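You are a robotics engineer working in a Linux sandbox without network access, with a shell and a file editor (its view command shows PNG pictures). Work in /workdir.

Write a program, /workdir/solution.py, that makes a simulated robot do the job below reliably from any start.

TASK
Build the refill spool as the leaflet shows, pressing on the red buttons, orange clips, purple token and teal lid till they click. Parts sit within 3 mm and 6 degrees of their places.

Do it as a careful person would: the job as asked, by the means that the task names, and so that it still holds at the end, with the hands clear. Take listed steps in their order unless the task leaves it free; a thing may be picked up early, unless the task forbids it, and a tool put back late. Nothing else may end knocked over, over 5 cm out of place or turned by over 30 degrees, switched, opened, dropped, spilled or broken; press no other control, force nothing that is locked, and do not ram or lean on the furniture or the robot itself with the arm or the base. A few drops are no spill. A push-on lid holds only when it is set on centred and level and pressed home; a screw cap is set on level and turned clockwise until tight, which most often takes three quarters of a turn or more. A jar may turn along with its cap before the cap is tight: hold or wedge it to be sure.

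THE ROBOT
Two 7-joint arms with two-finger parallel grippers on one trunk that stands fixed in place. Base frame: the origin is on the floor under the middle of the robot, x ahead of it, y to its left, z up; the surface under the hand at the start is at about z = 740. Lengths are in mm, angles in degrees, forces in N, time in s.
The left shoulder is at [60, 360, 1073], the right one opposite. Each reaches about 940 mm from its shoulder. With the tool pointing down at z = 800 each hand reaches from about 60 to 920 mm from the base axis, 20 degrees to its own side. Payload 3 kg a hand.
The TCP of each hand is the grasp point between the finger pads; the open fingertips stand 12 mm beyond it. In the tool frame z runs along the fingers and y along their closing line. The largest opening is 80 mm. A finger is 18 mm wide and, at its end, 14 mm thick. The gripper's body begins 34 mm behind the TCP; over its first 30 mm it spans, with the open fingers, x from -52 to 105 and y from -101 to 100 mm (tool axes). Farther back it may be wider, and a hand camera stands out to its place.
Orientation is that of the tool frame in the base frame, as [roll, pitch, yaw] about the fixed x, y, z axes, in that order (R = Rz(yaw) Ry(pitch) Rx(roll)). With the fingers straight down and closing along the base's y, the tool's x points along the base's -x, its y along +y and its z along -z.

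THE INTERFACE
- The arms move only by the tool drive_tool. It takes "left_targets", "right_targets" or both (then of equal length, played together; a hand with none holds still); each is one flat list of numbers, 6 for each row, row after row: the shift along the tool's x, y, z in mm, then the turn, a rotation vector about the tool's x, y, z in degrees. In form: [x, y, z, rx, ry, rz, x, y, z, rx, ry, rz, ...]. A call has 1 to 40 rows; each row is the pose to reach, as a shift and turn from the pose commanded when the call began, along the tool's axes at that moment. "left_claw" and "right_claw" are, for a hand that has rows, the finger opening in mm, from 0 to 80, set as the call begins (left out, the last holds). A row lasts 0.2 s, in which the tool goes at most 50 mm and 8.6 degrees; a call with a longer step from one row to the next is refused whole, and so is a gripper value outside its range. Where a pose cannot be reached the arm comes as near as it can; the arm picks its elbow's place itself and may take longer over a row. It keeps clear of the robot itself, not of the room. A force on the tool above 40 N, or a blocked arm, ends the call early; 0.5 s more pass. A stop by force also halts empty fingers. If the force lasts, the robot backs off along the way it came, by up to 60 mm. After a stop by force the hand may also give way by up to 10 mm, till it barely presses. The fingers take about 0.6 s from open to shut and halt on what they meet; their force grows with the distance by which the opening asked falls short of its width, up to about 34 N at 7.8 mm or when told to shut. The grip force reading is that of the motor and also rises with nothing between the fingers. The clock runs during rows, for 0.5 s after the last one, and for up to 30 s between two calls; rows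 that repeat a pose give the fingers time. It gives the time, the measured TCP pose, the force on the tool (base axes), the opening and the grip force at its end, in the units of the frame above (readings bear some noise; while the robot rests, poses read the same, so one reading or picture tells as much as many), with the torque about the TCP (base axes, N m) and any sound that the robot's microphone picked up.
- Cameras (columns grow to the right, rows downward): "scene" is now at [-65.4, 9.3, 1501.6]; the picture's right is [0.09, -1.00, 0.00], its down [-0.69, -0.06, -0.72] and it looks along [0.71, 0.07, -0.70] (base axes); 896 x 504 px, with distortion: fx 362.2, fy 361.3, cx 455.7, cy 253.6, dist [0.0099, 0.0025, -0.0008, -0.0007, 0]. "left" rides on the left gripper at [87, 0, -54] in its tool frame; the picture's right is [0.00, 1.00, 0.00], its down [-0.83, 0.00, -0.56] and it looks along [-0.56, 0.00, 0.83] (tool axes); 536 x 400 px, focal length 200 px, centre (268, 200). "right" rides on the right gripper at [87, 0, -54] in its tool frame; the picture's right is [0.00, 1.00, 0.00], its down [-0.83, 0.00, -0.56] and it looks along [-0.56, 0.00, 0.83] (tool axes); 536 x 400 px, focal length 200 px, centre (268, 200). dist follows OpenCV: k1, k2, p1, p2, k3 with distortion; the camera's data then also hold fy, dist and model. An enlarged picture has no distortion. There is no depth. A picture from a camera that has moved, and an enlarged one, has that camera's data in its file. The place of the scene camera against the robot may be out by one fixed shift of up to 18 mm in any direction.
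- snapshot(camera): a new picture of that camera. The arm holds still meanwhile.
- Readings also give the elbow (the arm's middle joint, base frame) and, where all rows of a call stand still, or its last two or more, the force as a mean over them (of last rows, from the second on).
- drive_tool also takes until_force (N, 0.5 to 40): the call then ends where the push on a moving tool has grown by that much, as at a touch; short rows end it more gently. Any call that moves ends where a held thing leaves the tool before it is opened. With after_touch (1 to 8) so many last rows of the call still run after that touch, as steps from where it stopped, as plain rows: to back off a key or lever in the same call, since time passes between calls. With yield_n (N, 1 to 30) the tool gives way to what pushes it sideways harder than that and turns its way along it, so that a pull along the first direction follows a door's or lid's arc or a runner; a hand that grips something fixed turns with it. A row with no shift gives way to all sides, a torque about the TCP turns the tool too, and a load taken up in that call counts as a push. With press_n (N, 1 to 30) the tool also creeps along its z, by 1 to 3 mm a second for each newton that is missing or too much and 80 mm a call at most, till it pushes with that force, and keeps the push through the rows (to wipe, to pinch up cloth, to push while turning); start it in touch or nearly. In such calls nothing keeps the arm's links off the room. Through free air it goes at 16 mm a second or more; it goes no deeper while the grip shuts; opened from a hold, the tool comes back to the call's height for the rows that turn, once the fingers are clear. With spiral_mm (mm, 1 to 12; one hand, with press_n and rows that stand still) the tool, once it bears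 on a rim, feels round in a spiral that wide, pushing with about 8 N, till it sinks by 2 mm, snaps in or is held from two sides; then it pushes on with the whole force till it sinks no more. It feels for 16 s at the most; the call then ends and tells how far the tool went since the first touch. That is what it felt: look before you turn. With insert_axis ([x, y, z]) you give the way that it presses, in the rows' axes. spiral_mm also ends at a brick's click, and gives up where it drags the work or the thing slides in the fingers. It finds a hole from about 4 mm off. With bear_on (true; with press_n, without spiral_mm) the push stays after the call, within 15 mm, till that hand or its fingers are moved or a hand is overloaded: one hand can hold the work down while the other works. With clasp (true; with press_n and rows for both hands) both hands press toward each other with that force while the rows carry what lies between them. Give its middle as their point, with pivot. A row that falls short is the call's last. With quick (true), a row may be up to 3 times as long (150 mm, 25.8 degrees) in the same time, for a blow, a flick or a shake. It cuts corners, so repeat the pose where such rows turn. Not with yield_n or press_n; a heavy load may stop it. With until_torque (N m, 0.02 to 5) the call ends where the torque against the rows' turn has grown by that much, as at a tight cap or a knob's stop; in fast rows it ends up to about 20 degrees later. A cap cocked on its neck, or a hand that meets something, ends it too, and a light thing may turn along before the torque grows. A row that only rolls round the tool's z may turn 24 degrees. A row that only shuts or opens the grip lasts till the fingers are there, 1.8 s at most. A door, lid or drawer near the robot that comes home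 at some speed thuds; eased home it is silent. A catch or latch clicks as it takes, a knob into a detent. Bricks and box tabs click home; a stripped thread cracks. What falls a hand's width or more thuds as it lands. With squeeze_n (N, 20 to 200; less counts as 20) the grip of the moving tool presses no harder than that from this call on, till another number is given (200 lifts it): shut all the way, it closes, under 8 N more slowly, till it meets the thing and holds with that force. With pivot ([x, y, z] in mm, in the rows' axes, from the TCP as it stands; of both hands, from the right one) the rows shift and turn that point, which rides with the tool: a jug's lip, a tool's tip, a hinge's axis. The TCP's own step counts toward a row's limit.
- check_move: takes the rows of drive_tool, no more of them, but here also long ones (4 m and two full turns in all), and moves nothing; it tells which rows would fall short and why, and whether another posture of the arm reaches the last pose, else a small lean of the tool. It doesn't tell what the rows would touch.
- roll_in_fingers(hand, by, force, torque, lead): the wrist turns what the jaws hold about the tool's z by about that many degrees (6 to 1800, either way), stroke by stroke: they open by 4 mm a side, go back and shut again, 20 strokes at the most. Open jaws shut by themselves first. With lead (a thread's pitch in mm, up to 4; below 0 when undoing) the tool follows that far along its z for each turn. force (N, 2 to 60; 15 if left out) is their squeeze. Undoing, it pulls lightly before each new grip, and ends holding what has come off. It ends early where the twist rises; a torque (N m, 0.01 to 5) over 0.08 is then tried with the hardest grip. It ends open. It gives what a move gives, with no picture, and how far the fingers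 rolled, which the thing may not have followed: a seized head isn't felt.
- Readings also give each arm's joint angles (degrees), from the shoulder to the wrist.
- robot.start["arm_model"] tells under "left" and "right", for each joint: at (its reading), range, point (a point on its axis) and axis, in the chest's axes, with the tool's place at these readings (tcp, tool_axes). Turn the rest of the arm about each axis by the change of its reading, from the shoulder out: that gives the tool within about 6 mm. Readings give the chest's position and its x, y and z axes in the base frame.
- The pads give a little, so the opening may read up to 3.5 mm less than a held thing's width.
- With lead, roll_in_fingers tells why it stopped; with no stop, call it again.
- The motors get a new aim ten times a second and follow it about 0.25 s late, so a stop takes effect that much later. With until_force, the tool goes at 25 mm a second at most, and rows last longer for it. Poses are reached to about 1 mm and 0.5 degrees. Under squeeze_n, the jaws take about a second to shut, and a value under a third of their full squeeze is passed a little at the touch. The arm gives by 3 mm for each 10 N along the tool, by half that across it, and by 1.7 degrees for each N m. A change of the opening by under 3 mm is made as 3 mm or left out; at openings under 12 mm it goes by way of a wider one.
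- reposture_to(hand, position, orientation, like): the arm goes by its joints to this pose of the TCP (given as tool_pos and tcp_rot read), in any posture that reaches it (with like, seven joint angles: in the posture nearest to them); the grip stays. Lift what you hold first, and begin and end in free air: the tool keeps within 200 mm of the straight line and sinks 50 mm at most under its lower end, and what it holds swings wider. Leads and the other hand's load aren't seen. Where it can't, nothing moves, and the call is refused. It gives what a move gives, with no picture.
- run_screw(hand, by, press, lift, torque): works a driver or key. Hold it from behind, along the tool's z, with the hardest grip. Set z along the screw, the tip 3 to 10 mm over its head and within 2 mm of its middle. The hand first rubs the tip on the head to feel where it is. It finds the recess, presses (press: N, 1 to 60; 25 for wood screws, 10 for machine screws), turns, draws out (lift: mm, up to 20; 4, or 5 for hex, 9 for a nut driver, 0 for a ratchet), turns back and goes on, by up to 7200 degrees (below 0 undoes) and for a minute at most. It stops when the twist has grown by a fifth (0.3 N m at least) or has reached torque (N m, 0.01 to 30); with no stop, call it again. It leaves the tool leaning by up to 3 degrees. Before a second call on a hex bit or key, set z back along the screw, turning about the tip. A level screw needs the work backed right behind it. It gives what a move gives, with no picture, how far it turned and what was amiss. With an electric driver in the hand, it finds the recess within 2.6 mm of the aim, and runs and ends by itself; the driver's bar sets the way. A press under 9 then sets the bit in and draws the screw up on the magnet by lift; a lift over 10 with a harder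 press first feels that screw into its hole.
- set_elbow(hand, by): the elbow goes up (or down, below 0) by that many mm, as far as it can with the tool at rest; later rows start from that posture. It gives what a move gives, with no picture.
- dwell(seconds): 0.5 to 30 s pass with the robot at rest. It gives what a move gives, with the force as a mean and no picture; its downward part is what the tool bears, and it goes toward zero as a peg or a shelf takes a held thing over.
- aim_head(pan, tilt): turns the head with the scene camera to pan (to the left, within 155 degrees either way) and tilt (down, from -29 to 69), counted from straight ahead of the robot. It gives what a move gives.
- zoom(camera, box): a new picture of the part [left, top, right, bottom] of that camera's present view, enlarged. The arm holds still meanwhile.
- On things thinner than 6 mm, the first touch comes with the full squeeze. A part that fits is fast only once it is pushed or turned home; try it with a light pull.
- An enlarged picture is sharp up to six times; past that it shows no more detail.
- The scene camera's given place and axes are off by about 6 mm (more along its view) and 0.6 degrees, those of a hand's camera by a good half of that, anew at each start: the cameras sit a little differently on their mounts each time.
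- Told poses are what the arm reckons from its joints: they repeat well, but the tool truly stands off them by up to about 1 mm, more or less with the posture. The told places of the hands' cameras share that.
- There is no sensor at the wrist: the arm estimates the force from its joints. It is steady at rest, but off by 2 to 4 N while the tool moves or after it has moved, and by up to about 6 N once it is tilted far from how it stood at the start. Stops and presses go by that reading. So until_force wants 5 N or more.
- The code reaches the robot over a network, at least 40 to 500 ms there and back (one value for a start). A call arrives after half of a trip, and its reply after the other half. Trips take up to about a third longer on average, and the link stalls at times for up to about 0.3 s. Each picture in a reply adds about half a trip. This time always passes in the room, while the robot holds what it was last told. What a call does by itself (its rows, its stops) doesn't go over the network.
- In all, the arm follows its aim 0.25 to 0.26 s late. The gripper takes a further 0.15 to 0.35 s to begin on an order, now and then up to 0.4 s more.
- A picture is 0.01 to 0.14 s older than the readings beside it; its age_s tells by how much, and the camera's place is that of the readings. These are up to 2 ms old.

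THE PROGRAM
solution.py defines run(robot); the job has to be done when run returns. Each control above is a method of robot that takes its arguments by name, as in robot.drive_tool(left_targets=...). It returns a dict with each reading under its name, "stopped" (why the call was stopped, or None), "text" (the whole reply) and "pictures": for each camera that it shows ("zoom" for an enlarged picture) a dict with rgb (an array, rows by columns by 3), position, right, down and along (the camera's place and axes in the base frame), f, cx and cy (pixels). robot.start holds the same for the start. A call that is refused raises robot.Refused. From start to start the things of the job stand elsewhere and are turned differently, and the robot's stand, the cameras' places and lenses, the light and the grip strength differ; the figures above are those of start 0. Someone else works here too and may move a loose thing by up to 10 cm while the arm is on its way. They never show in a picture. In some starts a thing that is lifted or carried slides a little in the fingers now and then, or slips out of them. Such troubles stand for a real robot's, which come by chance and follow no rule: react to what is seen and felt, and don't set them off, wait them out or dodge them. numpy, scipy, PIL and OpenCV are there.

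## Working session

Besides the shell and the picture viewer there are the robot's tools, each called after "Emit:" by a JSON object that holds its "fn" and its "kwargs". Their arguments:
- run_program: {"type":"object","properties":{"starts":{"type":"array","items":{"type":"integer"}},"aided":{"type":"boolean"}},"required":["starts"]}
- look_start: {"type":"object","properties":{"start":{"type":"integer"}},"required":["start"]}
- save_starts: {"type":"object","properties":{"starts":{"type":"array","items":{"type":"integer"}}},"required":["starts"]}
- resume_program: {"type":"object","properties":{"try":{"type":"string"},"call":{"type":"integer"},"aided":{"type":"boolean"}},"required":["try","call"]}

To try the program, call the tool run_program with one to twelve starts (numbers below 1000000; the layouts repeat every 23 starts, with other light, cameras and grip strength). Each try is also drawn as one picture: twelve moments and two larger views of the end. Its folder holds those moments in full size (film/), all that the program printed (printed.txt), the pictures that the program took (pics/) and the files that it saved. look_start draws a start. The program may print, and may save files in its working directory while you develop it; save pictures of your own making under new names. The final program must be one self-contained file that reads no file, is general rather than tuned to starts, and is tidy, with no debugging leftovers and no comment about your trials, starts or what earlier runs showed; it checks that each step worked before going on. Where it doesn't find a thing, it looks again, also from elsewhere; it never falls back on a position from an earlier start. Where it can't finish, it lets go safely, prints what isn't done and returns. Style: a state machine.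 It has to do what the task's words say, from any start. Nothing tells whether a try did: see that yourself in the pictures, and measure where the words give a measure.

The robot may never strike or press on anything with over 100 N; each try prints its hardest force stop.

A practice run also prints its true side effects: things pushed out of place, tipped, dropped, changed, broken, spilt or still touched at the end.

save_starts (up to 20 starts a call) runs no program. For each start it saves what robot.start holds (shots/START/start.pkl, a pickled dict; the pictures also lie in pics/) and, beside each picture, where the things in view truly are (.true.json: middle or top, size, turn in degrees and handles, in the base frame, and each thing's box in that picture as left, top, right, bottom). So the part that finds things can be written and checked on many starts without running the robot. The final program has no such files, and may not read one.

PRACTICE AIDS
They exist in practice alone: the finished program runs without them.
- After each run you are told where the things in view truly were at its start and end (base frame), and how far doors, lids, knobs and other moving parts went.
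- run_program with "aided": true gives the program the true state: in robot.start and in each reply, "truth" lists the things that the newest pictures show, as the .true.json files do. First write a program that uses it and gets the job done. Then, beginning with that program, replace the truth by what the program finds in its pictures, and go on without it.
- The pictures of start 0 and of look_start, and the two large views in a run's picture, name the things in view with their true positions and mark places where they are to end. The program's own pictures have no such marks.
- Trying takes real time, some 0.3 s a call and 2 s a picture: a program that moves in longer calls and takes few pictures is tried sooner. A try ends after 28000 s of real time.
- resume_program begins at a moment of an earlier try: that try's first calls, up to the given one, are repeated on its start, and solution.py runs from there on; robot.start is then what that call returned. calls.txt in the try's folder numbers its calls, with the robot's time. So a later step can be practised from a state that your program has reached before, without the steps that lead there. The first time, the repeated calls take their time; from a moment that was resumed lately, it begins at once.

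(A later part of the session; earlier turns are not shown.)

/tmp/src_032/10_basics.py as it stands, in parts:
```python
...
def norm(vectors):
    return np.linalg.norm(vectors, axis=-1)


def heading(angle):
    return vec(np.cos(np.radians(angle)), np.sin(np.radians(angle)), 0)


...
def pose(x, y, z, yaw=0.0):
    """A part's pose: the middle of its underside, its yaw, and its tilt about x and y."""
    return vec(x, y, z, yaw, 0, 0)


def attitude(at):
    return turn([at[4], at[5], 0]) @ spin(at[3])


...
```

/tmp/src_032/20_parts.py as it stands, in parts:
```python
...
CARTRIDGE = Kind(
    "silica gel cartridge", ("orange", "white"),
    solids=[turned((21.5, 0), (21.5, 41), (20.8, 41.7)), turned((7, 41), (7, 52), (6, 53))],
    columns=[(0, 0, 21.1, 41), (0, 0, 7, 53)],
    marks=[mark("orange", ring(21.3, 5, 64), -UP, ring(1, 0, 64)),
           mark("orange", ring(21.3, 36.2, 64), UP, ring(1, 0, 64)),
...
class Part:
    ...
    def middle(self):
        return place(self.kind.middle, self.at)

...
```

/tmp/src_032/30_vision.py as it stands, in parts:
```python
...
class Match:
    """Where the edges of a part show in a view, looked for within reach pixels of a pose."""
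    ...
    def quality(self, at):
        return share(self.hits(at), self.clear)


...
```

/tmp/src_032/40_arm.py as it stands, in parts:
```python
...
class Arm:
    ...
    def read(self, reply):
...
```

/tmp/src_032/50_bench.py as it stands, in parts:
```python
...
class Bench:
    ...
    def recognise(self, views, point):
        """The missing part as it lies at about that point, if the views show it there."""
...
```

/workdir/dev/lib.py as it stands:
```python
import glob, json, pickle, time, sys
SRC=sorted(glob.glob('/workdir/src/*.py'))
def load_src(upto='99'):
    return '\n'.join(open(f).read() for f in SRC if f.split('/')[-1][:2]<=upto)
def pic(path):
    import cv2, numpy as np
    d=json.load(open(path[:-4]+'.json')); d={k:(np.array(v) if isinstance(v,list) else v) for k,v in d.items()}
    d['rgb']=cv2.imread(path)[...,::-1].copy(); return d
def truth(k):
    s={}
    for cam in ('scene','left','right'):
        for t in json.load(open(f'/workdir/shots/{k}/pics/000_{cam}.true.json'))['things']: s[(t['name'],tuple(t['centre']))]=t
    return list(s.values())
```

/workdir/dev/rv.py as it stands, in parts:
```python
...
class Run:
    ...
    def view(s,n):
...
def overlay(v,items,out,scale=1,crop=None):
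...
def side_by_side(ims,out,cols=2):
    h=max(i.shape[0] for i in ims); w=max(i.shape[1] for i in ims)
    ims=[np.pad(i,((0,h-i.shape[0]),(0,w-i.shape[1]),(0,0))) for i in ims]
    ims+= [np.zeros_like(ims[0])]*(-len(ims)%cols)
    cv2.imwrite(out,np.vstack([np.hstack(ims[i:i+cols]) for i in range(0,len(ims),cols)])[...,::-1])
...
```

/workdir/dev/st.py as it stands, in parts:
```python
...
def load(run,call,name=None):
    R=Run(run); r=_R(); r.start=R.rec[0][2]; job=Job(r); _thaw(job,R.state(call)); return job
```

```bash
cd /workdir && sed -n 776,813p runs/032_start116/log.txt | cut -c1-200; cat dev/st.py dev/t_case.py; python3 - <<'E'
exec(open('dev/rv.py').read())
R=Run('032_start116')
ns=[n for n in R.files if 444<n<456 and R.rec[n][1]['camera']!='scene']; print(ns)
side_by_side([overlay(R.view(n),[(CARTRIDGE,pose(820,385,740.8))],None) for n in ns[:3]],'/tmp/a.png',cols=2)
E
```

```text
  plan: State.PICK silica gel cartridge [818.6  466.15 740.8   -0.05] left grip(120,0,0) w14 lean 0+0 -> [696.63  91.18 758.3    3.43] seat=True cost 0.9 
== pick #431 t881 silica gel cartridge
    #432 t887 l n14 {'left_claw': 30.0} [819.1 466.6 891. ] yaw120.2 F [0.7 0.3 2. ] w 29.4 el1202 
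    #433 t889 l n4  [819.  466.8 871.4] yaw120.2 F [ 0.7 -1.   2.4] w 29.4 el1193 
    #434 zoom left [202, 134, 333, 232]
  locate: silica gel cartridge q0.88 [815.81 466.24 740.8   -0.05] d [-2.79  0.09  0.    0.  ] 
    #435 t892 l n5  [816.2 466.2 817.8] yaw120.2 F [0.  1.  1.6] w 29.4 el1171 
    #436 zoom left [188, 163, 347, 281]
  refine: silica gel cartridge q0.76 [815.59 465.86 740.8   -0.05   0.     0.  ] d [-0.22 -0.37  0.    0.    0.    0.  ] 
    #437 t894 l n6 {'until_force': 8} [815.8 466.7 796.8] yaw120.2 F [ 0.5 -0.3  1.6] w 29.4 el1159 
    #438 t896 l n1 {'left_claw': 0.0} [815.8 466.8 796.9] yaw119.7 F [-0.2 -0.9  2.9] w 12.8 el1159 
    #439 zoom left [176, 178, 360, 315]
  refine: silica gel cartridge q0.47 [  -0.9     0.1   -55.73 -119.75    0.     -0.04] d [-0.41  0.1   0.37  0.    0.   -0.04] 
== fit #439 t896 silica gel cartridge
  route: lift [15. 15. 15. 15. 15. 39. 69. 91. 94.] len 415 of 393 
    #440 t899 l n4  [815.7 466.7 812. ] yaw119.7 F [-1.6 -1.9  2.4] w 12.8 el1168 
    #441 t901 l n18  [797.2 330.  811.7] yaw120.9 F [-0.8  0.   2.4] w 0.0 el1199 stopped in row 6 (left hand): the held thing left the tool; the commanded pose is now the measured one
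  SETBACK a part has slipped out of the left hand
== recover #441 t901 silica gel cartridge
    #442 t903 r n0 {'seconds': 0.5} [ 378.6 -549.8  999.2] yaw-179.9 F [ 0.6 -0.4 -0.2] w 79.4 el1391 
    #443 t904 r n0 {'seconds': 0.5} [ 378.6 -549.8  999.2] yaw-179.9 F [ 0.6 -0.4 -0.2] w 79.4 el1391 
    #444 t906 l n1 {'left_claw': 30.0} [797.4 330.1 812.1] yaw120.9 F [ 0.1 -0.3  0.9] w 30.1 el1199 
== survey #444 t906 silica gel cartridge
== search #444 t906 
    #445 t908 l n5  [797.  330.1 891.1] yaw120.9 F [ 0.3 -2.7  2.6] w 30.1 el1236 
    #446 t911 l n14  [379.  549.1 999.1] yaw-179.9 F [ 0.1 -1.   3.6] w 30.1 el1388 
    #447 zoom scene [232, 189, 456, 316]
    #448 zoom scene [430, 195, 665, 327]
  locate: spool q0.63 [696.86  91.34 740.8  -56.69] d [ 0.22  0.16  0.   -0.12] 
  leads: [[808.0, 379.0, 761.0]] 
  vantages: left [[834.0, 424.0, 911.0, 60.0, 0.0], [757.0, 379.0, 911.0, 180.0, 0.0], [808.0, 327.0, 911.0, 270.0, 0.0]] 
    #449 t918 l n20 {'left_claw': 80.0} [833.9 423.9 911.2] yaw60.1 F [ 0.4 -1.8  2.5] w 80.0 el1194 
    #450 zoom left [197, 146, 339, 252]
    #451 t924 l n20 {'left_claw': 80.0} [757.  379.1 910.5] yaw-180.0 F [-0.3 -1.   3.7] w 80.0 el1271 
    #452 zoom left [197, 145, 340, 252]
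    #453 t928 l n15 {'left_claw': 80.0} [808.3 327.7 910.4] yaw-90.0 F [-1.4  0.2  2.3] w 80.0 el1209 
    #454 zoom left [197, 145, 339, 252]
  recognise: at [808.33 379.21 760.8 ] -> None (1.1s)
# load a job from a state file:  job=load(run,call)
exec(open('/workdir/dev/rv.py').read()); exec(open('/workdir/src/60_job.py').read())
_w=open('/workdir/dev/wrap.py').read(); exec(_w[_w.index('def _thaw'):_w.index('for _s in State')]); exec(_w[_w.index('def _fmt_move'):_w.index('_trace(globals(), "orient"')])
class _R: pass
def load(run,call,name=None):
    R=Run(run); r=_R(); r.start=R.rec[0][2]; job=Job(r); _thaw(job,R.state(call)); return job
exec(open('/workdir/dev/st.py').read())
def case(f):
    d,c=pickle.load(open(f,'rb')); R=Run(d if d[0]=='/' else '025_start48'); r=_R(); r.start=R.rec[0][2]; job=Job(r); _thaw(job,c); return job
def draw(b,extra=()):
    im=np.full((620,1250,3),255,np.uint8); P=lambda p:(int(700-p[1]),int(1100-p[0]))
    cv2.polylines(im,[np.array([P(p) for p in b.border])],True,(0,0,0))
    for c in b.others: cv2.circle(im,P(c),int(c[2]),(150,150,150),-1)
    for p in b.spool()+b.loose:
        for c in p.columns(): cv2.circle(im,P(c),int(c[2]),(255,0,0) if p in b.loose else (0,0,255),1)
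        if p in b.loose: cv2.putText(im,p.kind.name.split()[-1][:4],P(p.at),0,0.4,(0,100,0))
    for a in b.arms:
        for r in (800,850,900): cv2.circle(im,P(a.shoulder),r,(200,200,0),1)
    return im[:, :]
if __name__=='__main__':
    ims=[]
    for f in sys.argv[1:]:
        job=case(f); ims.append(cv2.resize(draw(job.bench),None,fx=.6,fy=.6,interpolation=cv2.INTER_AREA))
    side_by_side(ims,'/tmp/a.png')
[450, 452, 454]
```

View /tmp/a.png

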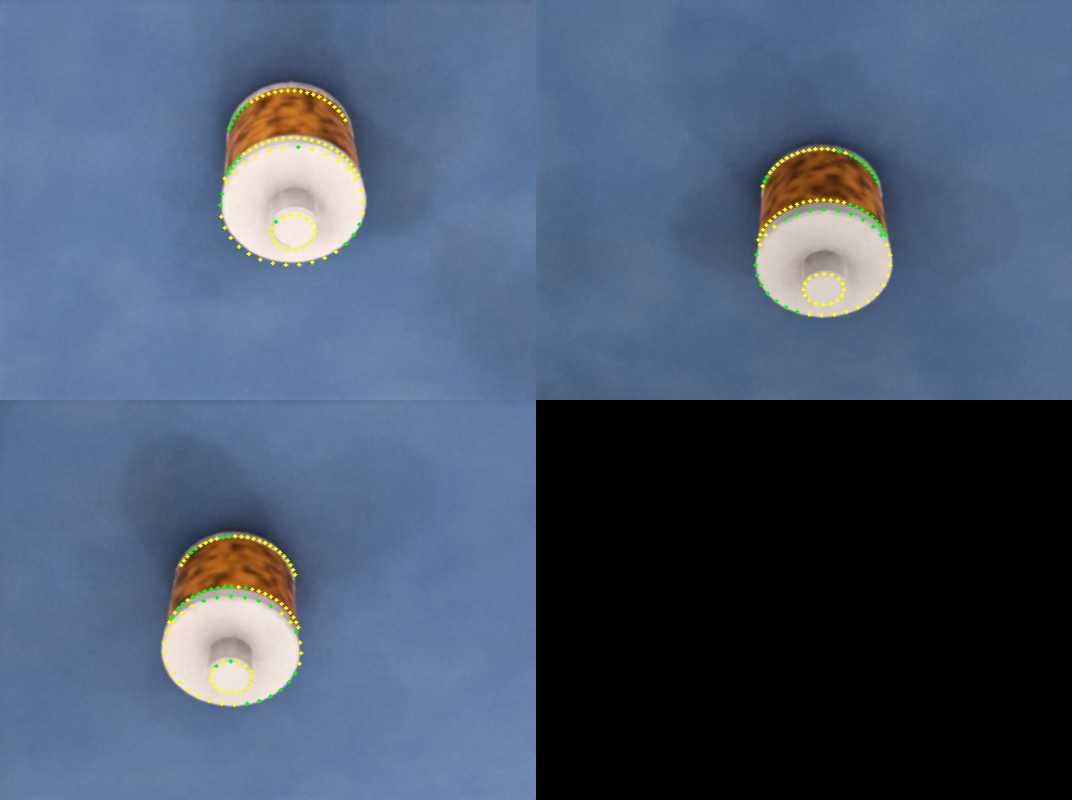

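```bash
cd /workdir && cat dev/t_rest.py; echo ----; cat dev/t_sim.py | head -70; ls dev; grep -h "recognise" runs/0[23]*/log.txt | wc -l; grep "recognise" runs/0[23]*/log.txt | grep -v None | cut -c1-210 | tail -80
```

```text
# how many random resting poses near the spool can be rescued:  t_rest.py n kinds...
exec(open('/workdir/dev/t_sim.py').read().split("if __name__")[0])
STAGES={}
def stages(k):
    if k not in STAGES:
        f=f'/tmp/stages_{k}.pkl'
        if not os.path.exists(f):
            job,d=first_pick(k); job.site=None; out=[]; rng=np.random.default_rng(0)
            while step(job,rng)=='move':
                if job.move.seat: out.append((job.move.part.kind.name,job.bench.loose.index(job.move.part),_c.deepcopy(_freeze(job))))
                do(job,rng)
            pickle.dump(out,open(f,'wb'))
        STAGES[k]=pickle.load(open(f,'rb'))
    return STAGES[k]
def dense(kind):
    pts=[]
    for s in kind.solids:
        i,j=np.triu_indices(len(s),1)
        sel=np.random.default_rng(0).choice(len(i),min(len(i),300),replace=False)
        for t in (0,.25,.5,.75,1): pts.append(s[i[sel]]*t+s[j[sel]]*(1-t))
    return np.vstack(pts)
def sample(b,kind,rng,pts):
    cols=b.obstacles(); 
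    while True:
        way=rng.uniform(0,360); how=rng.choice(3,p=(.25,.6,.15))
        if kind is STAVE and how==2: how=1
        if kind is LID and how==1: how=2
        yaw=way+(rng.choice([90,-90]) if kind is STAVE else rng.choice([0,90,180,270])) if how==1 else rng.uniform(0,360)
        at=vec(0,0,0,yaw,*((0,90,180)[how]*heading(way))[:2])
        r=rng.uniform(0,100+kind.span) ; a=rng.uniform(0,360)
        def put(r):
            p=at.copy(); p[:3]=b.base.at[:3]+r*heading(a)-place(kind.middle,at); P=place(pts,p)
            big=np.vstack([b.top(),cols[cols[:,2]>40]])
            under=big[norm(big[:,:2]-(b.base.at[:2]+r*heading(a)[:2]))<big[:,2]][:,3].max()
            p[2]+=under-P[:,2].min(); P=place(pts,p)
            if 4<under-b.table<50 or (under-b.table>=50 and r<29): return None
            c=cols[cols[:,3]>under+(5 if kind is STAVE else .5)]
            if kind is STAVE and under==b.table and r<88+kind.radius*.8: return None
            return p if gaps(P,c).min(initial=9)>-.3 else None
        p=put(r)
        if p is None: continue
        if rng.random()<.3:
            while r>2 and put(r-1) is not None and (r>89 or r<87): r-=1
            p=put(r)
        return p,r
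if __name__=='__main__':
    N=int(sys.argv[1]); job,D=first_pick(0)
    for name in sys.argv[2:]:
        kind=globals()[name]; pts=dense(kind); rng=np.random.default_rng(1); bad=[]; T=[]; sp=[]
        for n in range(N):
            st=[s for s in stages(n%12) if s[0]==kind.name]; _,idx,snap=st[rng.integers(len(st))]
            _thaw(job,_c.deepcopy(snap)); b=job.bench; b.loose.pop(idx)
            at,r=sample(b,kind,rng,pts); part=Part(kind,at)
            if b.stands(part): b.loose=[p for p in b.loose if p.kind is not kind]
            b.loose.append(part); t=time.time(); res=step(job,rng); T.append(time.time()-t)
            if res!='move': bad.append((int(r),int(part.tilt()),int(at[2]-b.table)//30*30)); pickle.dump((D,_c.deepcopy(_freeze(job))),open(f'/tmp/rest_{name}_{n}.pkl','wb'))
            else: sp.append(job.move.spare)
        print(name,len(bad),'of',N,'t %.1f max %.1f'%(np.mean(T),max(T)),np.unique(sp,return_counts=True),sorted(bad),flush=True)
----
# planner-level simulation with one displaced target:  t_sim.py seed samples layout...
exec(open('/workdir/dev/st.py').read())
exec(_w[_w.index('def _freeze'):_w.index('def _thaw')])
import copy as _c
def first_pick(k):
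    for d in sorted(glob.glob('/workdir/runs/02*_start*'),reverse=True)+sorted(glob.glob('/workdir/runs/01[89]*_start*'),reverse=True):
        if int(d.split('start')[1].split('_')[0])%23==k and os.path.exists(d+'/log.txt'):
            m=re.search(r'== pick #(\d+)',open(d+'/log.txt').read())
            if m and os.path.exists(f'{d}/state_{m.group(1)}.pkl') and '== measure #0' in open(d+'/log.txt').read():
                job=load(d,int(m.group(1)))
                if len(job.bench.loose)==16: return job,d
def step(job,rng):
    b=job.bench
    try: s=job.plan()
    except Setback: return 'noway'
    if s is State.DONE: return 'done'
    return 'move'
def do(job,rng):
    b,m=job.bench,job.move
    if m.seat: b.loose.remove(m.part); b.seats.remove(m.seat); b.fitted.append(m.seat)
    else: m.part.at=pose(*m.goal[:2]+rng.normal(0,0.8,2),b.table,m.goal[3]+rng.normal(0,1))
def displaced(b,part,rng):
    obst=b.obstacles(without=part)
    for _ in range(50):
        at=part.at+pose(*(rng.uniform(60,100)*heading(rng.uniform(0,360))),rng.uniform(-40,40)*(part.kind.oblong))
        if b.inside(at)>part.kind.radius+10 and gaps(at[None,:3],obst).min()>part.kind.radius+5 and min(norm((at[:3]-a.shoulder)[:2]) for a in b.arms)<900: return at
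if __name__=='__main__':
  rng=np.random.default_rng(int(sys.argv[1])); N=int(sys.argv[2])
  for k in map(int,sys.argv[3:]):
    job,d=first_pick(k); job.site=None; snaps=[]; t0=time.time()
    while True:
        snap=_c.deepcopy(_freeze(job)); r=step(job,rng)
        if r!='move' or len(snaps)>40: break
        b=job.bench; snap['site']=job.site
        snaps.append((snap,-1 if job.move.part is b.base else b.loose.index(job.move.part),job.move.seat is not None)); do(job,rng)
    print('layout',k,d[14:],r,len(snaps),'steps %.0fs'%(time.time()-t0),flush=True)
    for i,(snap,idx,seat) in enumerate(snaps):
        for n in range(N*(2 if idx<0 or snap['loose'][idx][0] in (COIL.name,COLLAR.name) else 1)):
            _thaw(job,_c.deepcopy(snap)); b=job.bench; part=b.base if idx<0 else b.loose[idx]
            at=displaced(b,part,rng)
            if at is None: continue
            old=part.at; part.at=at; case=_c.deepcopy(_freeze(job)); t0=time.time(); bad=0; count=0; extra=0; worst=0
            while True:
                t1=time.time(); r=step(job,rng); count+=1; worst=max(worst,time.time()-t1)
                if r=='noway':
                    bad+=1
                    if bad>1: break
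                    continue
                if r=='done' or count>40: break
                extra+=not job.move.seat; do(job,rng)
                if seat and not extra and part not in b.loose: r='done'; break
            if r!='done' or extra>6 or worst>25:
                f=f'/tmp/case_{sys.argv[1]}_{k}_{i}_{n}.pkl'; pickle.dump((d,case),open(f,'wb'))
                print('  ',r,'step',i,part.kind.name,old[:2].round(),'->',at[:4].round(),'next',b.seats[0].kind.name if b.seats else '','extra',extra,'worst %.0fs'%worst,f,flush=True)
ba1.py
ba2.py
ba3.py
base0.py
build.py
cals0.pkl
cams_collar.pkl
cams_post.pkl
chk.py
ed.py
exp_park.py
fits.py
hold.py
lg.sh
lib.py
meas.py
mont.py
mv.py
ov.py
press.py
rv.py
sb.sh
st.py
t1.py
t2.py
t3.py
t_48.py
t_cart.py
t_case.py
t_check.py
t_hold.py
t_mask.py
t_plan.py
t_post.py
t_rest.py
t_scene.py
t_sim.py
t_stave.py
t_stray.py
wrap.py
x_drop.py
x_far.py
x_stop.py
x_topple.py
x_twist.py
241
runs/025_start48/log.txt:  recognise: at [644.19  64.96 766.3 ] -> [614.66  20.16 755.92 158.63  39.54  81.5 ] tilt 91 mid [635.33  10.37 752.92] q [np.float64(0.75), np.float64(0.84), np.float64(0.8)] proud in
runs/025_start48/log.txt:  recognise: at [ 617.48 -341.71  762.3 ] -> [ 617.85 -346.77  740.3   228.87   -0.     -0.44] tilt 0 mid [ 619.49 -344.68  763.22] q [np.float64(0.79), np.float64(0.84), np.float64(0.8
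runs/025_start48/log.txt:  recognise: at [642.79 -47.77 762.3 ] -> [640.78 -66.29 748.73 409.68 -65.8   62.66] tilt 91 mid [656.71 -49.79 751.15] q [np.float64(0.51), np.float64(0.65), np.float64(0.56)] proud i
runs/025_start48/log.txt:  recognise: at [ 662.28 -432.67  762.3 ] -> [ 662.78 -437.4   740.26  591.4     0.05   -0.34] tilt 0 mid [ 664.38 -435.26  763.17] q [np.float64(0.89), np.float64(0.79), np.float64(0.9
runs/025_start48/log.txt:  recognise: at [ 858.97 -174.7   746.3 ] -> [ 868.45 -175.43  740.24  265.44    0.06   -0.06] tilt 0 mid [ 868.45 -175.44  748.24] q [np.float64(0.91), np.float64(0.96), np.float64(0.8
runs/025_start50/log.txt:  recognise: at [674.41  32.05 766.5 ] -> [672.27  30.55 744.39 560.61  -0.21  -0.19] tilt 0 mid [674.79  31.61 767.29] q [np.float64(0.5), np.float64(0.86), np.float64(0.71)] proud -0.
runs/025_start50/log.txt:  recognise: at [715.58 102.6  766.5 ] -> [691.32 148.74 755.33 415.2   68.09 -58.44] tilt 90 mid [676.62 131.17 752.68] q [np.float64(0.59), np.float64(0.71), np.float64(0.79)] proud i
runs/025_start50/log.txt:  recognise: at [608.44 350.22 762.5 ] -> [606.91 339.55 753.49 233.23 -73.13  52.4 ] tilt 90 mid [620.29 358.13 750.73] q [np.float64(0.62), np.float64(0.81), np.float64(0.6)] proud in
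runs/025_start50/log.txt:  recognise: at [618.88 357.33 762.5 ] -> [620.99 355.8  740.43 300.35  -0.23   0.13] tilt 0 mid [619.64 358.28 763.32] q [np.float64(0.92), np.float64(0.78), np.float64(0.8)] proud inf
runs/025_start50/log.txt:  recognise: at [ 769.9  -129.06  746.5 ] -> [ 779.2  -129.02  740.37  258.77    0.15   -0.04] tilt 0 mid [ 779.19 -129.04  748.37] q [np.float64(0.91), np.float64(0.93), np.float64(0.8
runs/025_start50/log.txt:  recognise: at [632.57 -24.28 746.5 ] -> [630.41 -23.6  742.07 210.     0.21  -0.31] tilt 0 mid [630.38 -23.62 748.57] q [np.float64(0.98), np.float64(0.99), np.float64(1.0)] proud inf
runs/025_start50/log.txt:  recognise: at [723.18   7.23 800.5 ] -> [722.42   6.44 795.66  30.     1.11  -1.54] tilt 2 mid [722.24   6.31 802.16] q [np.float64(0.97), np.float64(0.97), np.float64(0.99)] proud 1.
runs/025_start50/log.txt:  recognise: at [632.52 -24.31 746.5 ] -> [630.25 -23.69 752.94   0.   179.74  -5.5 ] tilt 180 mid [630.25 -23.71 746.44] q [np.float64(0.98), np.float64(0.87), np.float64(0.98)] proud 
runs/025_start50/log.txt:  recognise: at [590.18  -0.27 746.5 ] -> [582.77   1.35 747.72  90.     7.94  87.83] tilt 88 mid [589.24   0.77 747.92] q [np.float64(0.88), np.float64(0.84), np.float64(1.0)] proud in
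runs/025_start50/log.txt:  recognise: at [585.85 166.42 746.5 ] -> [585.77 166.9  740.34   0.    -0.08  -0.34] tilt 0 mid [585.73 166.91 746.84] q [np.float64(1.0), np.float64(1.0), np.float64(1.0)] proud inf (
runs/025_start50/log.txt:  recognise: at [614.35  -2.93 744.5 ] -> [611.42  -2.15 750.78   0.   180.34   4.25] tilt 180 mid [611.42  -2.11 745.68] q [np.float64(0.96), np.float64(0.99), np.float64(0.98)] proud 
runs/025_start50/log.txt:  recognise: at [ 630.66 -178.22  744.5 ] -> [ 620.68 -172.69  752.4    30.     74.51   45.78] tilt 87 mid [ 623.35 -177.03  752.63] q [np.float64(0.72), np.float64(1.0), np.float64(1.0
runs/025_start50/log.txt:  recognise: at [ 651.42 -194.59  744.5 ] -> [ 650.26 -194.68  740.94  270.     -0.09    0.19] tilt 0 mid [ 650.27 -194.67  746.04] q [np.float64(0.88), np.float64(0.98), np.float64(1.0
runs/025_start50/log.txt:  recognise: at [732.35 -74.5  746.5 ] -> [731.02 -73.33 740.38 283.73  -1.55  -0.67] tilt 2 mid [730.94 -73.15 746.88] q [np.float64(0.95), np.float64(1.0), np.float64(0.97)] proud inf
runs/025_start51/log.txt:  recognise: at [720.92  58.96 795.3 ] -> [718.14  57.72 798.7  261.77  10.29  -1.56] tilt 10 mid [717.92  56.29 806.56] q [np.float64(0.86), np.float64(0.86), np.float64(0.98)] proud i
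runs/025_start51/log.txt:  recognise: at [700.35 297.29 747.3 ] -> [710.47 299.72 741.43 270.56  -0.03   0.  ] tilt 0 mid [710.47 299.73 749.43] q [np.float64(0.93), np.float64(0.94), np.float64(0.94)] proud in
runs/025_start51/log.txt:  recognise: at [738.61  57.38 801.3 ] -> [737.44  57.78 795.36 180.    -0.54   0.01] tilt 1 mid [737.44  57.85 801.86] q [np.float64(1.0), np.float64(0.91), np.float64(0.98)] proud inf
runs/026_start52/log.txt:  recognise: at [793.64 -95.91 747.2 ] -> [772.86 -92.86 767.26 267.03  16.69   5.66] tilt 18 mid [773.63 -95.16 774.89] q [np.float64(0.83), np.float64(0.92), np.float64(0.79)] proud i
runs/026_start52/log.txt:  recognise: at [ 675.6  -404.79  747.2 ] -> [ 681.61 -404.8   740.8   239.9     0.08   -0.37] tilt 0 mid [ 681.56 -404.81  748.8 ] q [np.float64(0.89), np.float64(0.98), np.float64(0.9
runs/026_start52/log.txt:  recognise: at [666.82   9.03 799.2 ] -> [663.26  10.08 796.46 270.     0.47  -0.14] tilt 0 mid [663.25  10.04 801.56] q [np.float64(0.96), np.float64(0.74), np.float64(0.98)] proud 1.
runs/026_start52/log.txt:  recognise: at [608.64   7.47 747.2 ] -> [605.66   9.04 740.8  106.93  -0.04  -0.3 ] tilt 0 mid [605.63   9.05 747.3 ] q [np.float64(0.99), np.float64(0.99), np.float64(0.98)] proud in
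runs/026_start53/log.txt:  recognise: at [610.65 148.5  762.6 ] -> [622.7  127.49 748.   453.56 -89.88   1.92] tilt 90 mid [623.42 150.37 750.8 ] q [np.float64(0.65), np.float64(0.82), np.float64(0.53)] proud i
runs/026_start53/log.txt:  recognise: at [619.98 258.17 762.6 ] -> [619.29 260.64 740.86 119.95  -0.17  -0.03] tilt 0 mid [620.66 258.31 763.77] q [np.float64(0.96), np.float64(0.84), np.float64(0.96)] proud in
runs/026_start53/log.txt:  recognise: at [767.52  23.67 766.6 ] -> [782.63  43.9  752.35 271.71  90.78  -6.45] tilt 91 mid [780.73  21.03 754.71] q [np.float64(0.86), np.float64(0.75), np.float64(0.62)] proud i
runs/026_start54/log.txt:  recognise: at [770.61 110.51 766.8 ] -> [777.56 132.9  751.29 272.08  81.09  33.66] tilt 88 mid [787.19 112.23 754.76] q [np.float64(0.52), np.float64(0.87), np.float64(0.83)] proud i
runs/026_start54/log.txt:  recognise: at [635.18 388.35 762.8 ] -> [663.16 410.57 749.15 586.03  68.33 -59.41] tilt 91 mid [648.23 393.18 751.7 ] q [np.float64(0.67), np.float64(0.7), np.float64(0.48)] proud in
runs/026_start54/log.txt:  recognise: at [619.24 452.91 762.8 ] -> [618.94 455.21 741.14 117.71  -0.32   0.1 ] tilt 0 mid [620.27 452.89 764.06] q [np.float64(0.85), np.float64(0.63), np.float64(0.88)] proud in
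runs/026_start54/log.txt:  recognise: at [725.39 139.53 766.8 ] -> [725.96 140.51 744.96  41.41  -0.01   0.15] tilt 0 mid [723.94 138.68 767.87] q [np.float64(0.83), np.float64(0.95), np.float64(0.55)] proud in
runs/026_start54/log.txt:  recognise: at [765.69 113.67 766.8 ] -> [741.47 121.   780.79 213.54 -28.51  12.  ] tilt 31 mid [745.86 131.42 799.66] q [np.float64(0.75), np.float64(0.5), np.float64(0.72)] proud in
runs/026_start54/log.txt:  recognise: at [728.32 282.   760.8 ] -> [757.03 330.36 740.75  59.41  -0.12  -0.2 ] tilt 0 mid [756.96 330.41 762.75] q [np.float64(0.65), np.float64(0.64), np.float64(0.8)] proud inf
runs/026_start54/log.txt:  recognise: at [730.24   9.82 794.8 ] -> [734.     9.59 792.67 284.6   10.56   3.93] tilt 11 mid [734.54   8.13 800.52] q [np.float64(0.81), np.float64(0.73), np.float64(0.94)] proud i
runs/026_start54/log.txt:  recognise: at [762.78 254.2  746.8 ] -> [771.55 255.02 740.92 270.96  -0.08  -0.04] tilt 0 mid [771.54 255.03 748.92] q [np.float64(0.87), np.float64(0.88), np.float64(0.91)] proud in
runs/026_start54/log.txt:  recognise: at [619.21  46.53 746.8 ] -> [617.87  46.79 741.15  90.    -0.04  -1.3 ] tilt 1 mid [617.73  46.8  747.65] q [np.float64(0.0), np.float64(0.91), np.float64(0.81)] proud inf
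runs/026_start54/log.txt:  recognise: at [710.78 -39.55 746.8 ] -> [710.25 -40.22 740.68   0.    -0.77  -1.46] tilt 2 mid [710.08 -40.13 747.18] q [np.float64(0.95), np.float64(0.79), np.float64(0.9)] proud inf
runs/026_start55/log.txt:  recognise: at [720.51 101.47 766.8 ] -> [669.29 158.82 753.7  109.09  77.89  28.11] tilt 83 mid [677.09 137.11 753.82] q [np.float64(0.75), np.float64(0.65), np.float64(0.67)] proud i
runs/026_start55/log.txt:  recognise: at [620.15 570.61 762.8 ] -> [636.1  558.26 754.41 269.36 -90.28  -1.35] tilt 90 mid [635.83 581.14 751.53] q [np.float64(0.71), np.float64(0.81), np.float64(0.68)] proud i
runs/026_start55/log.txt:  recognise: at [676.25 568.52 762.8 ] -> [692.2  556.91 754.59 266.06 -91.06   3.49] tilt 91 mid [693.16 579.73 751.37] q [np.float64(0.7), np.float64(0.79), np.float64(0.84)] proud in
runs/026_start55/log.txt:  recognise: at [612.7  604.03 762.8 ] -> [641.88 625.44 748.55 570.18  50.43 -75.03] tilt 90 mid [622.96 612.5  751.16] q [np.float64(0.74), np.float64(0.61), np.float64(0.56)] proud i
runs/026_start55/log.txt:  recognise: at [616.86 628.09 762.8 ] -> [621.35 627.19 740.78 269.31   0.1    0.06] tilt 0 mid [621.41 629.92 763.69] q [np.float64(0.86), np.float64(0.8), np.float64(0.88)] proud inf
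runs/026_start55/log.txt:  recognise: at [672.85  78.81 766.8 ] -> [675.7   80.17 752.22 554.76  17.07 -89.22] tilt 91 mid [653.14  76.05 754.65] q [np.float64(0.76), np.float64(0.99), np.float64(0.73)] proud i
runs/027_start70/log.txt:  recognise: at [783.59 330.58 762.3 ] -> [737.92 379.69 740.25 211.45   0.22   0.04] tilt 0 mid [737.93 379.61 762.24] q [np.float64(0.8), np.float64(0.62), np.float64(0.78)] proud inf
runs/027_start75/log.txt:  recognise: at [861.16 313.48 761.5 ] -> [812.31 247.84 742.13 250.67  -0.18   0.02] tilt 0 mid [812.32 247.9  764.13] q [np.float64(0.84), np.float64(0.77), np.float64(0.64)] proud in
runs/027_start76/log.txt:  recognise: at [633.47  24.49 746.7 ] -> [634.39  25.02 741.38   0.    -0.31   0.07] tilt 0 mid [634.4   25.05 747.88] q [np.float64(1.0), np.float64(1.0), np.float64(1.0)] proud inf 
runs/027_start76/log.txt:  recognise: at [611.51  91.97 746.7 ] -> [612.67  91.81 741.22   0.     0.37   0.03] tilt 0 mid [612.68  91.77 747.71] q [np.float64(1.0), np.float64(1.0), np.float64(0.99)] proud inf 
runs/027_start76/log.txt:  recognise: at [633.1  25.6 746.7] -> [634.36  24.89 741.36   0.    -1.39  -0.51] tilt 1 mid [634.3   25.05 747.86] q [np.float64(1.0), np.float64(1.0), np.float64(1.0)] proud inf 
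runs/027_start76/log.txt:  recognise: at [611.06  92.1  746.7 ] -> [612.65  91.73 741.5    0.     0.11   0.23] tilt 0 mid [612.68  91.72 748.  ] q [np.float64(1.0), np.float64(1.0), np.float64(0.99)] proud inf 
runs/027_start76/log.txt:  recognise: at [632.96  24.45 746.7 ] -> [634.29  25.05 741.2    0.     0.12   0.33] tilt 0 mid [634.33  25.04 747.7 ] q [np.float64(1.0), np.float64(1.0), np.float64(1.0)] proud inf 
runs/027_start76/log.txt:  recognise: at [611.55  92.08 746.7 ] -> [612.63  91.67 741.05   0.     0.57   0.84] tilt 1 mid [612.73  91.6  747.55] q [np.float64(1.0), np.float64(1.0), np.float64(1.0)] proud inf 
runs/027_start76/log.txt:  recognise: at [633.56  24.61 746.7 ] -> [634.29  24.93 741.15   0.    -0.26   0.02] tilt 0 mid [634.29  24.96 747.65] q [np.float64(1.0), np.float64(1.0), np.float64(1.0)] proud inf 
runs/027_start76/log.txt:  recognise: at [611.93  92.27 746.7 ] -> [612.74  91.68 741.16   0.     0.16   0.31] tilt 0 mid [612.77  91.66 747.66] q [np.float64(1.0), np.float64(1.0), np.float64(1.0)] proud inf 
runs/027_start76/log.txt:  recognise: at [633.12  24.63 746.7 ] -> [634.45  24.97 741.31   0.    -0.23   0.01] tilt 0 mid [634.45  24.99 747.81] q [np.float64(1.0), np.float64(1.0), np.float64(1.0)] proud inf 
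runs/027_start76/log.txt:  recognise: at [611.59  92.25 746.7 ] -> [612.64  91.7  741.19   0.    -0.09   0.06] tilt 0 mid [612.65  91.71 747.69] q [np.float64(1.0), np.float64(1.0), np.float64(1.0)] proud inf 
runs/027_start76/log.txt:  recognise: at [632.95  24.23 746.7 ] -> [634.4   24.92 741.3    0.    -0.2    0.26] tilt 0 mid [634.43  24.94 747.8 ] q [np.float64(1.0), np.float64(1.0), np.float64(1.0)] proud inf 
runs/027_start76/log.txt:  recognise: at [611.68  92.39 746.7 ] -> [612.6   91.67 741.23   0.    -0.02   0.92] tilt 1 mid [612.7   91.67 747.73] q [np.float64(1.0), np.float64(1.0), np.float64(1.0)] proud inf 
runs/027_start76/log.txt:  recognise: at [633.08  24.36 746.7 ] -> [634.19  24.95 741.43   0.    -0.4   -0.31] tilt 1 mid [634.15  25.   747.93] q [np.float64(1.0), np.float64(1.0), np.float64(1.0)] proud inf 
runs/027_start76/log.txt:  recognise: at [611.55  92.32 746.7 ] -> [612.65  91.72 741.47   0.     0.15   0.52] tilt 1 mid [612.71  91.7  747.97] q [np.float64(1.0), np.float64(1.0), np.float64(1.0)] proud inf 
runs/027_start76/log.txt:  recognise: at [633.29  24.42 746.7 ] -> [634.3   25.07 741.26   0.    -0.13  -0.09] tilt 0 mid [634.29  25.08 747.76] q [np.float64(1.0), np.float64(1.0), np.float64(1.0)] proud inf 
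runs/027_start76/log.txt:  recognise: at [611.28  92.15 746.7 ] -> [612.73  91.71 741.59   0.    -0.08  -0.16] tilt 0 mid [612.71  91.72 748.09] q [np.float64(1.0), np.float64(1.0), np.float64(1.0)] proud inf 
runs/027_start77/log.txt:  recognise: at [742.37 350.04 768.6 ] -> [734.76 345.45 741.22 330.    -0.07   0.34] tilt 0 mid [734.94 345.49 772.17] q [np.float64(0.92), np.float64(0.88), np.float64(0.81)] proud in
runs/027_start78/log.txt:  recognise: at [688.06 286.21 760.3 ] -> [703.48 281.44 740.36  90.    -0.5   -0.21] tilt 1 mid [703.38 281.67 766.85] q [np.float64(0.71), np.float64(0.83)] proud inf 
runs/027_start79/log.txt:  recognise: at [ 596.71 -104.81  746.5 ] -> [ 595.47 -103.62  739.73  284.84    0.56    0.01] tilt 1 mid [ 595.47 -103.68  746.23] q [np.float64(0.97), np.float64(0.98), np.float64(0.6
runs/028_start57/log.txt:  recognise: at [629.83 351.32 762.6 ] -> [632.18 348.72 740.37 319.01  -0.42   0.44] tilt 1 mid [630.27 350.7  763.27] q [np.float64(0.77), np.float64(0.78), np.float64(0.85)] proud in
runs/028_start57/log.txt:  recognise: at [698.99 383.63 768.6 ] -> [691.69 380.68 741.07 300.     0.07  -0.09] tilt 0 mid [691.64 380.64 772.02] q [np.float64(0.92), np.float64(0.97), np.float64(0.95)] proud in
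runs/028_start93/log.txt:  recognise: at [704.27 -40.23 746.5 ] -> [702.78 -40.79 740.35   0.    -0.18  -0.4 ] tilt 0 mid [702.73 -40.77 746.85] q [np.float64(0.99), np.float64(1.0), np.float64(1.0)] proud inf 
runs/028_start95/log.txt:  recognise: at [ 850.51 -360.59  746.2 ] -> [ 848.9  -358.63  740.46  276.15   -0.06    0.57] tilt 1 mid [ 848.97 -358.62  746.95] q [np.float64(0.98), np.float64(0.98), np.float64(0.9
runs/028_start97/log.txt:  recognise: at [646.03 -83.53 745.9 ] -> [645.54 -82.75 739.76   0.     0.57   0.06] tilt 1 mid [645.55 -82.81 746.26] q [np.float64(0.98), np.float64(1.0), np.float64(1.0)] proud inf 
runs/029_start76/log.txt:  recognise: at [743.99 291.5  760.5 ] -> [760.92 347.78 740.79 -17.01  -0.25   0.08] tilt 0 mid [760.95 347.87 762.79] q [np.float64(0.55), np.float64(0.66), np.float64(0.74)] proud in
runs/032_start101/log.txt:  recognise: at [768.17 408.83 759.4 ] -> [723.98 338.65 739.47 249.57  -0.27  -0.15] tilt 0 mid [723.92 338.75 761.47] q [np.float64(0.81), np.float64(0.68), np.float64(0.58)] proud i
runs/032_start102/log.txt:  recognise: at [734.54 360.14 766.4 ] -> [725.3  354.45 740.88 150.    -0.19   0.35] tilt 0 mid [725.48 354.55 771.83] q [np.float64(0.79), np.float64(0.94), np.float64(0.85)] proud i
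runs/032_start103/log.txt:  recognise: at [ 686.44 -162.76  746.1 ] -> [ 684.4  -161.8   739.96  434.71   -0.37    0.06] tilt 0 mid [ 684.41 -161.76  746.46] q [np.float64(0.98), np.float64(0.98), np.float64(0.
runs/032_start115/log.txt:  recognise: at [ 736.24 -213.51  746.3 ] -> [ 745.8  -214.25  740.3   280.88    0.11   -0.14] tilt 0 mid [ 745.78 -214.27  748.3 ] q [np.float64(0.95), np.float64(0.94)] proud inf (2.
runs/032_start117/log.txt:  recognise: at [ 797.05 -141.4   745.3 ] -> [ 806.05 -141.28  739.19  265.31   -0.13    0.16] tilt 0 mid [ 806.07 -141.26  747.19] q [np.float64(0.94), np.float64(0.96), np.float64(0.
runs/032_start118/log.txt:  recognise: at [ 620.22 -139.3   746.4 ] -> [ 619.32 -138.74  740.74    0.      0.95   -0.5 ] tilt 1 mid [ 619.26 -138.85  747.24] q [np.float64(1.0), np.float64(0.99), np.float64(1.0
runs/032_start121/log.txt:  recognise: at [639.    86.93 746.3 ] -> [638.25  87.23 740.17  90.    -0.3   -0.19] tilt 0 mid [638.23  87.26 746.67] q [np.float64(1.0), np.float64(1.0), np.float64(1.0)] proud inf 
runs/032_start121/log.txt:  recognise: at [661.77 410.29 762.3 ] -> [661.11 406.24 740.23 242.12  -0.23  -0.58] tilt 1 mid [662.17 408.78 763.14] q [np.float64(0.77), np.float64(0.95), np.float64(0.83)] proud i
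```

```bash
cd /workdir && cat > dev/t_recog.py <<'E'
# replay every recorded recognise call:  t_recog.py [jitter] [kind filter]
exec(open('/workdir/dev/st.py').read())
from multiprocessing import Pool
def cases():
    out=[]
    for d in sorted(glob.glob('/workdir/runs/02[4-9]_*')+glob.glob('/workdir/runs/0[3-9]*')):
        if not os.path.exists(d+'/log.txt'): continue
        L=open(d+'/log.txt').read().split('\n'); call=None; base=None; ns=[]
        for i,l in enumerate(L):
            m=re.match(r'== search #(\d+)',l)
            if m: call=int(m.group(1)); base=None
            if 'vantages:' in l: ns=[]
            m=re.match(r'\s+#(\d+) zoom (left|right)',l)
            if m and 'locate: spool' not in L[i+1]: ns.append(int(m.group(1)))
            m=re.match(r'\s+locate: spool q([\d.]+) \[([^\]]*)\]',l)
            if m and float(m.group(1))>=0.3 and 'scene' not in L[i-1]: base=np.r_[np.array(m.group(2).split(),float),0,0]
            m=re.match(r'\s+recognise: at \[([^\]]*)\] -> (None|\[[^\]]*\])',l)
            if m: out.append((d,call,list(ns),base,np.array(m.group(1).split(),float),None if m.group(2)=='None' else np.array(m.group(2)[1:-1].split(),float)))
    seen=set(); keep=[]
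    for c in out:
        key=(c[0],tuple((c[4]//8).astype(int)),c[5] is None)
        if key not in seen: seen.add(key); keep.append(c)
    return keep
JIT=float(sys.argv[1]) if len(sys.argv)>1 else 0; FILT=sys.argv[2] if len(sys.argv)>2 else ''
def one(c):
    cv2.setNumThreads(1)
    d,call,ns,base,point,old=c
    try: job=load(d,call); R=Run(d); b=job.bench
    except Exception as e: return 'skip',''
    if not b.missing or FILT not in b.missing.kind.name: return 'skip',''
    if base is not None: b.base.at=base
    kind=b.missing.kind; views=[R.view(n) for n in ns]; t=time.time()
    r=b.recognise(views,point+JIT*heading(hash(d+str(call))%360)); t=time.time()-t
    q=r and [round(float(Match(v,kind,r.at,2).quality(r.at)),2) for v in views]
    txt=f"{d[14:]} #{call} {ns} {kind.name} at {point.round()} old {old if old is None else old.round()} new {r and r.at.round()} q {q} {t:.1f}s"
    if old is None or r is None: return ('none' if old is None and r is None else 'LOST' if r is None else 'NEW'),txt
    o=Part(kind,old); up=abs(attitude(old)[:,2]@attitude(r.at)[:,2]) if kind.reversible else attitude(old)[:,2]@attitude(r.at)[:,2]
    return ('same' if norm(o.middle()-r.middle())<1.5 and up>0.99 else 'DIFF'),txt
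if __name__=='__main__':
    with Pool(os.cpu_count()) as p: res=p.map(one,cases(),1)
    from collections import Counter
    print(Counter(r[0] for r in res))
    for k,t in res:
        if k.isupper() or (FILT and k=='same'): print(k,t)
E
nproc; time OMP_NUM_THREADS=1 python3 dev/t_recog.py
```

```text
2
Counter({'same': 104, 'none': 39, 'NEW': 6})
NEW 024_start33 #654 [659, 662, 665] silica gel cartridge at [687.  58. 836.] old None new [708.  62. 809.  -3.   0.   1.] q [0.51, 0.51, 0.59] 1.5s
NEW 024_start33 #654 [670, 673, 676] silica gel cartridge at [707.  60. 784.] old None new [708.  61. 810.  -3.  -0.   0.] q [0.51, 0.57, 0.69] 1.5s
NEW 024_start33 #654 [692, 695, 698] silica gel cartridge at [726.  72. 836.] old None new [708.  61. 809.  -3.   0.   0.] q [0.46, 0.47, 0.64] 1.5s
NEW 024_start33 #654 [703, 706, 709] silica gel cartridge at [697.  80. 836.] old None new [708.  61. 809.  -3.   0.   1.] q [0.49, 0.42, 0.59] 1.4s
NEW 024_start33 #654 [752, 755, 758] silica gel cartridge at [708.  40. 836.] old None new [708.  61. 809.  -3.   0.   1.] q [0.47, 0.48, 0.61] 1.4s
NEW 024_start33 #654 [771, 774, 777] silica gel cartridge at [720.  34. 836.] old None new [708.  61. 810.  -3.   0.   0.] q [0.47, 0.52, 0.64] 1.5s
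real	3m16.094s
user	6m19.960s
sys	0m1.648s
```

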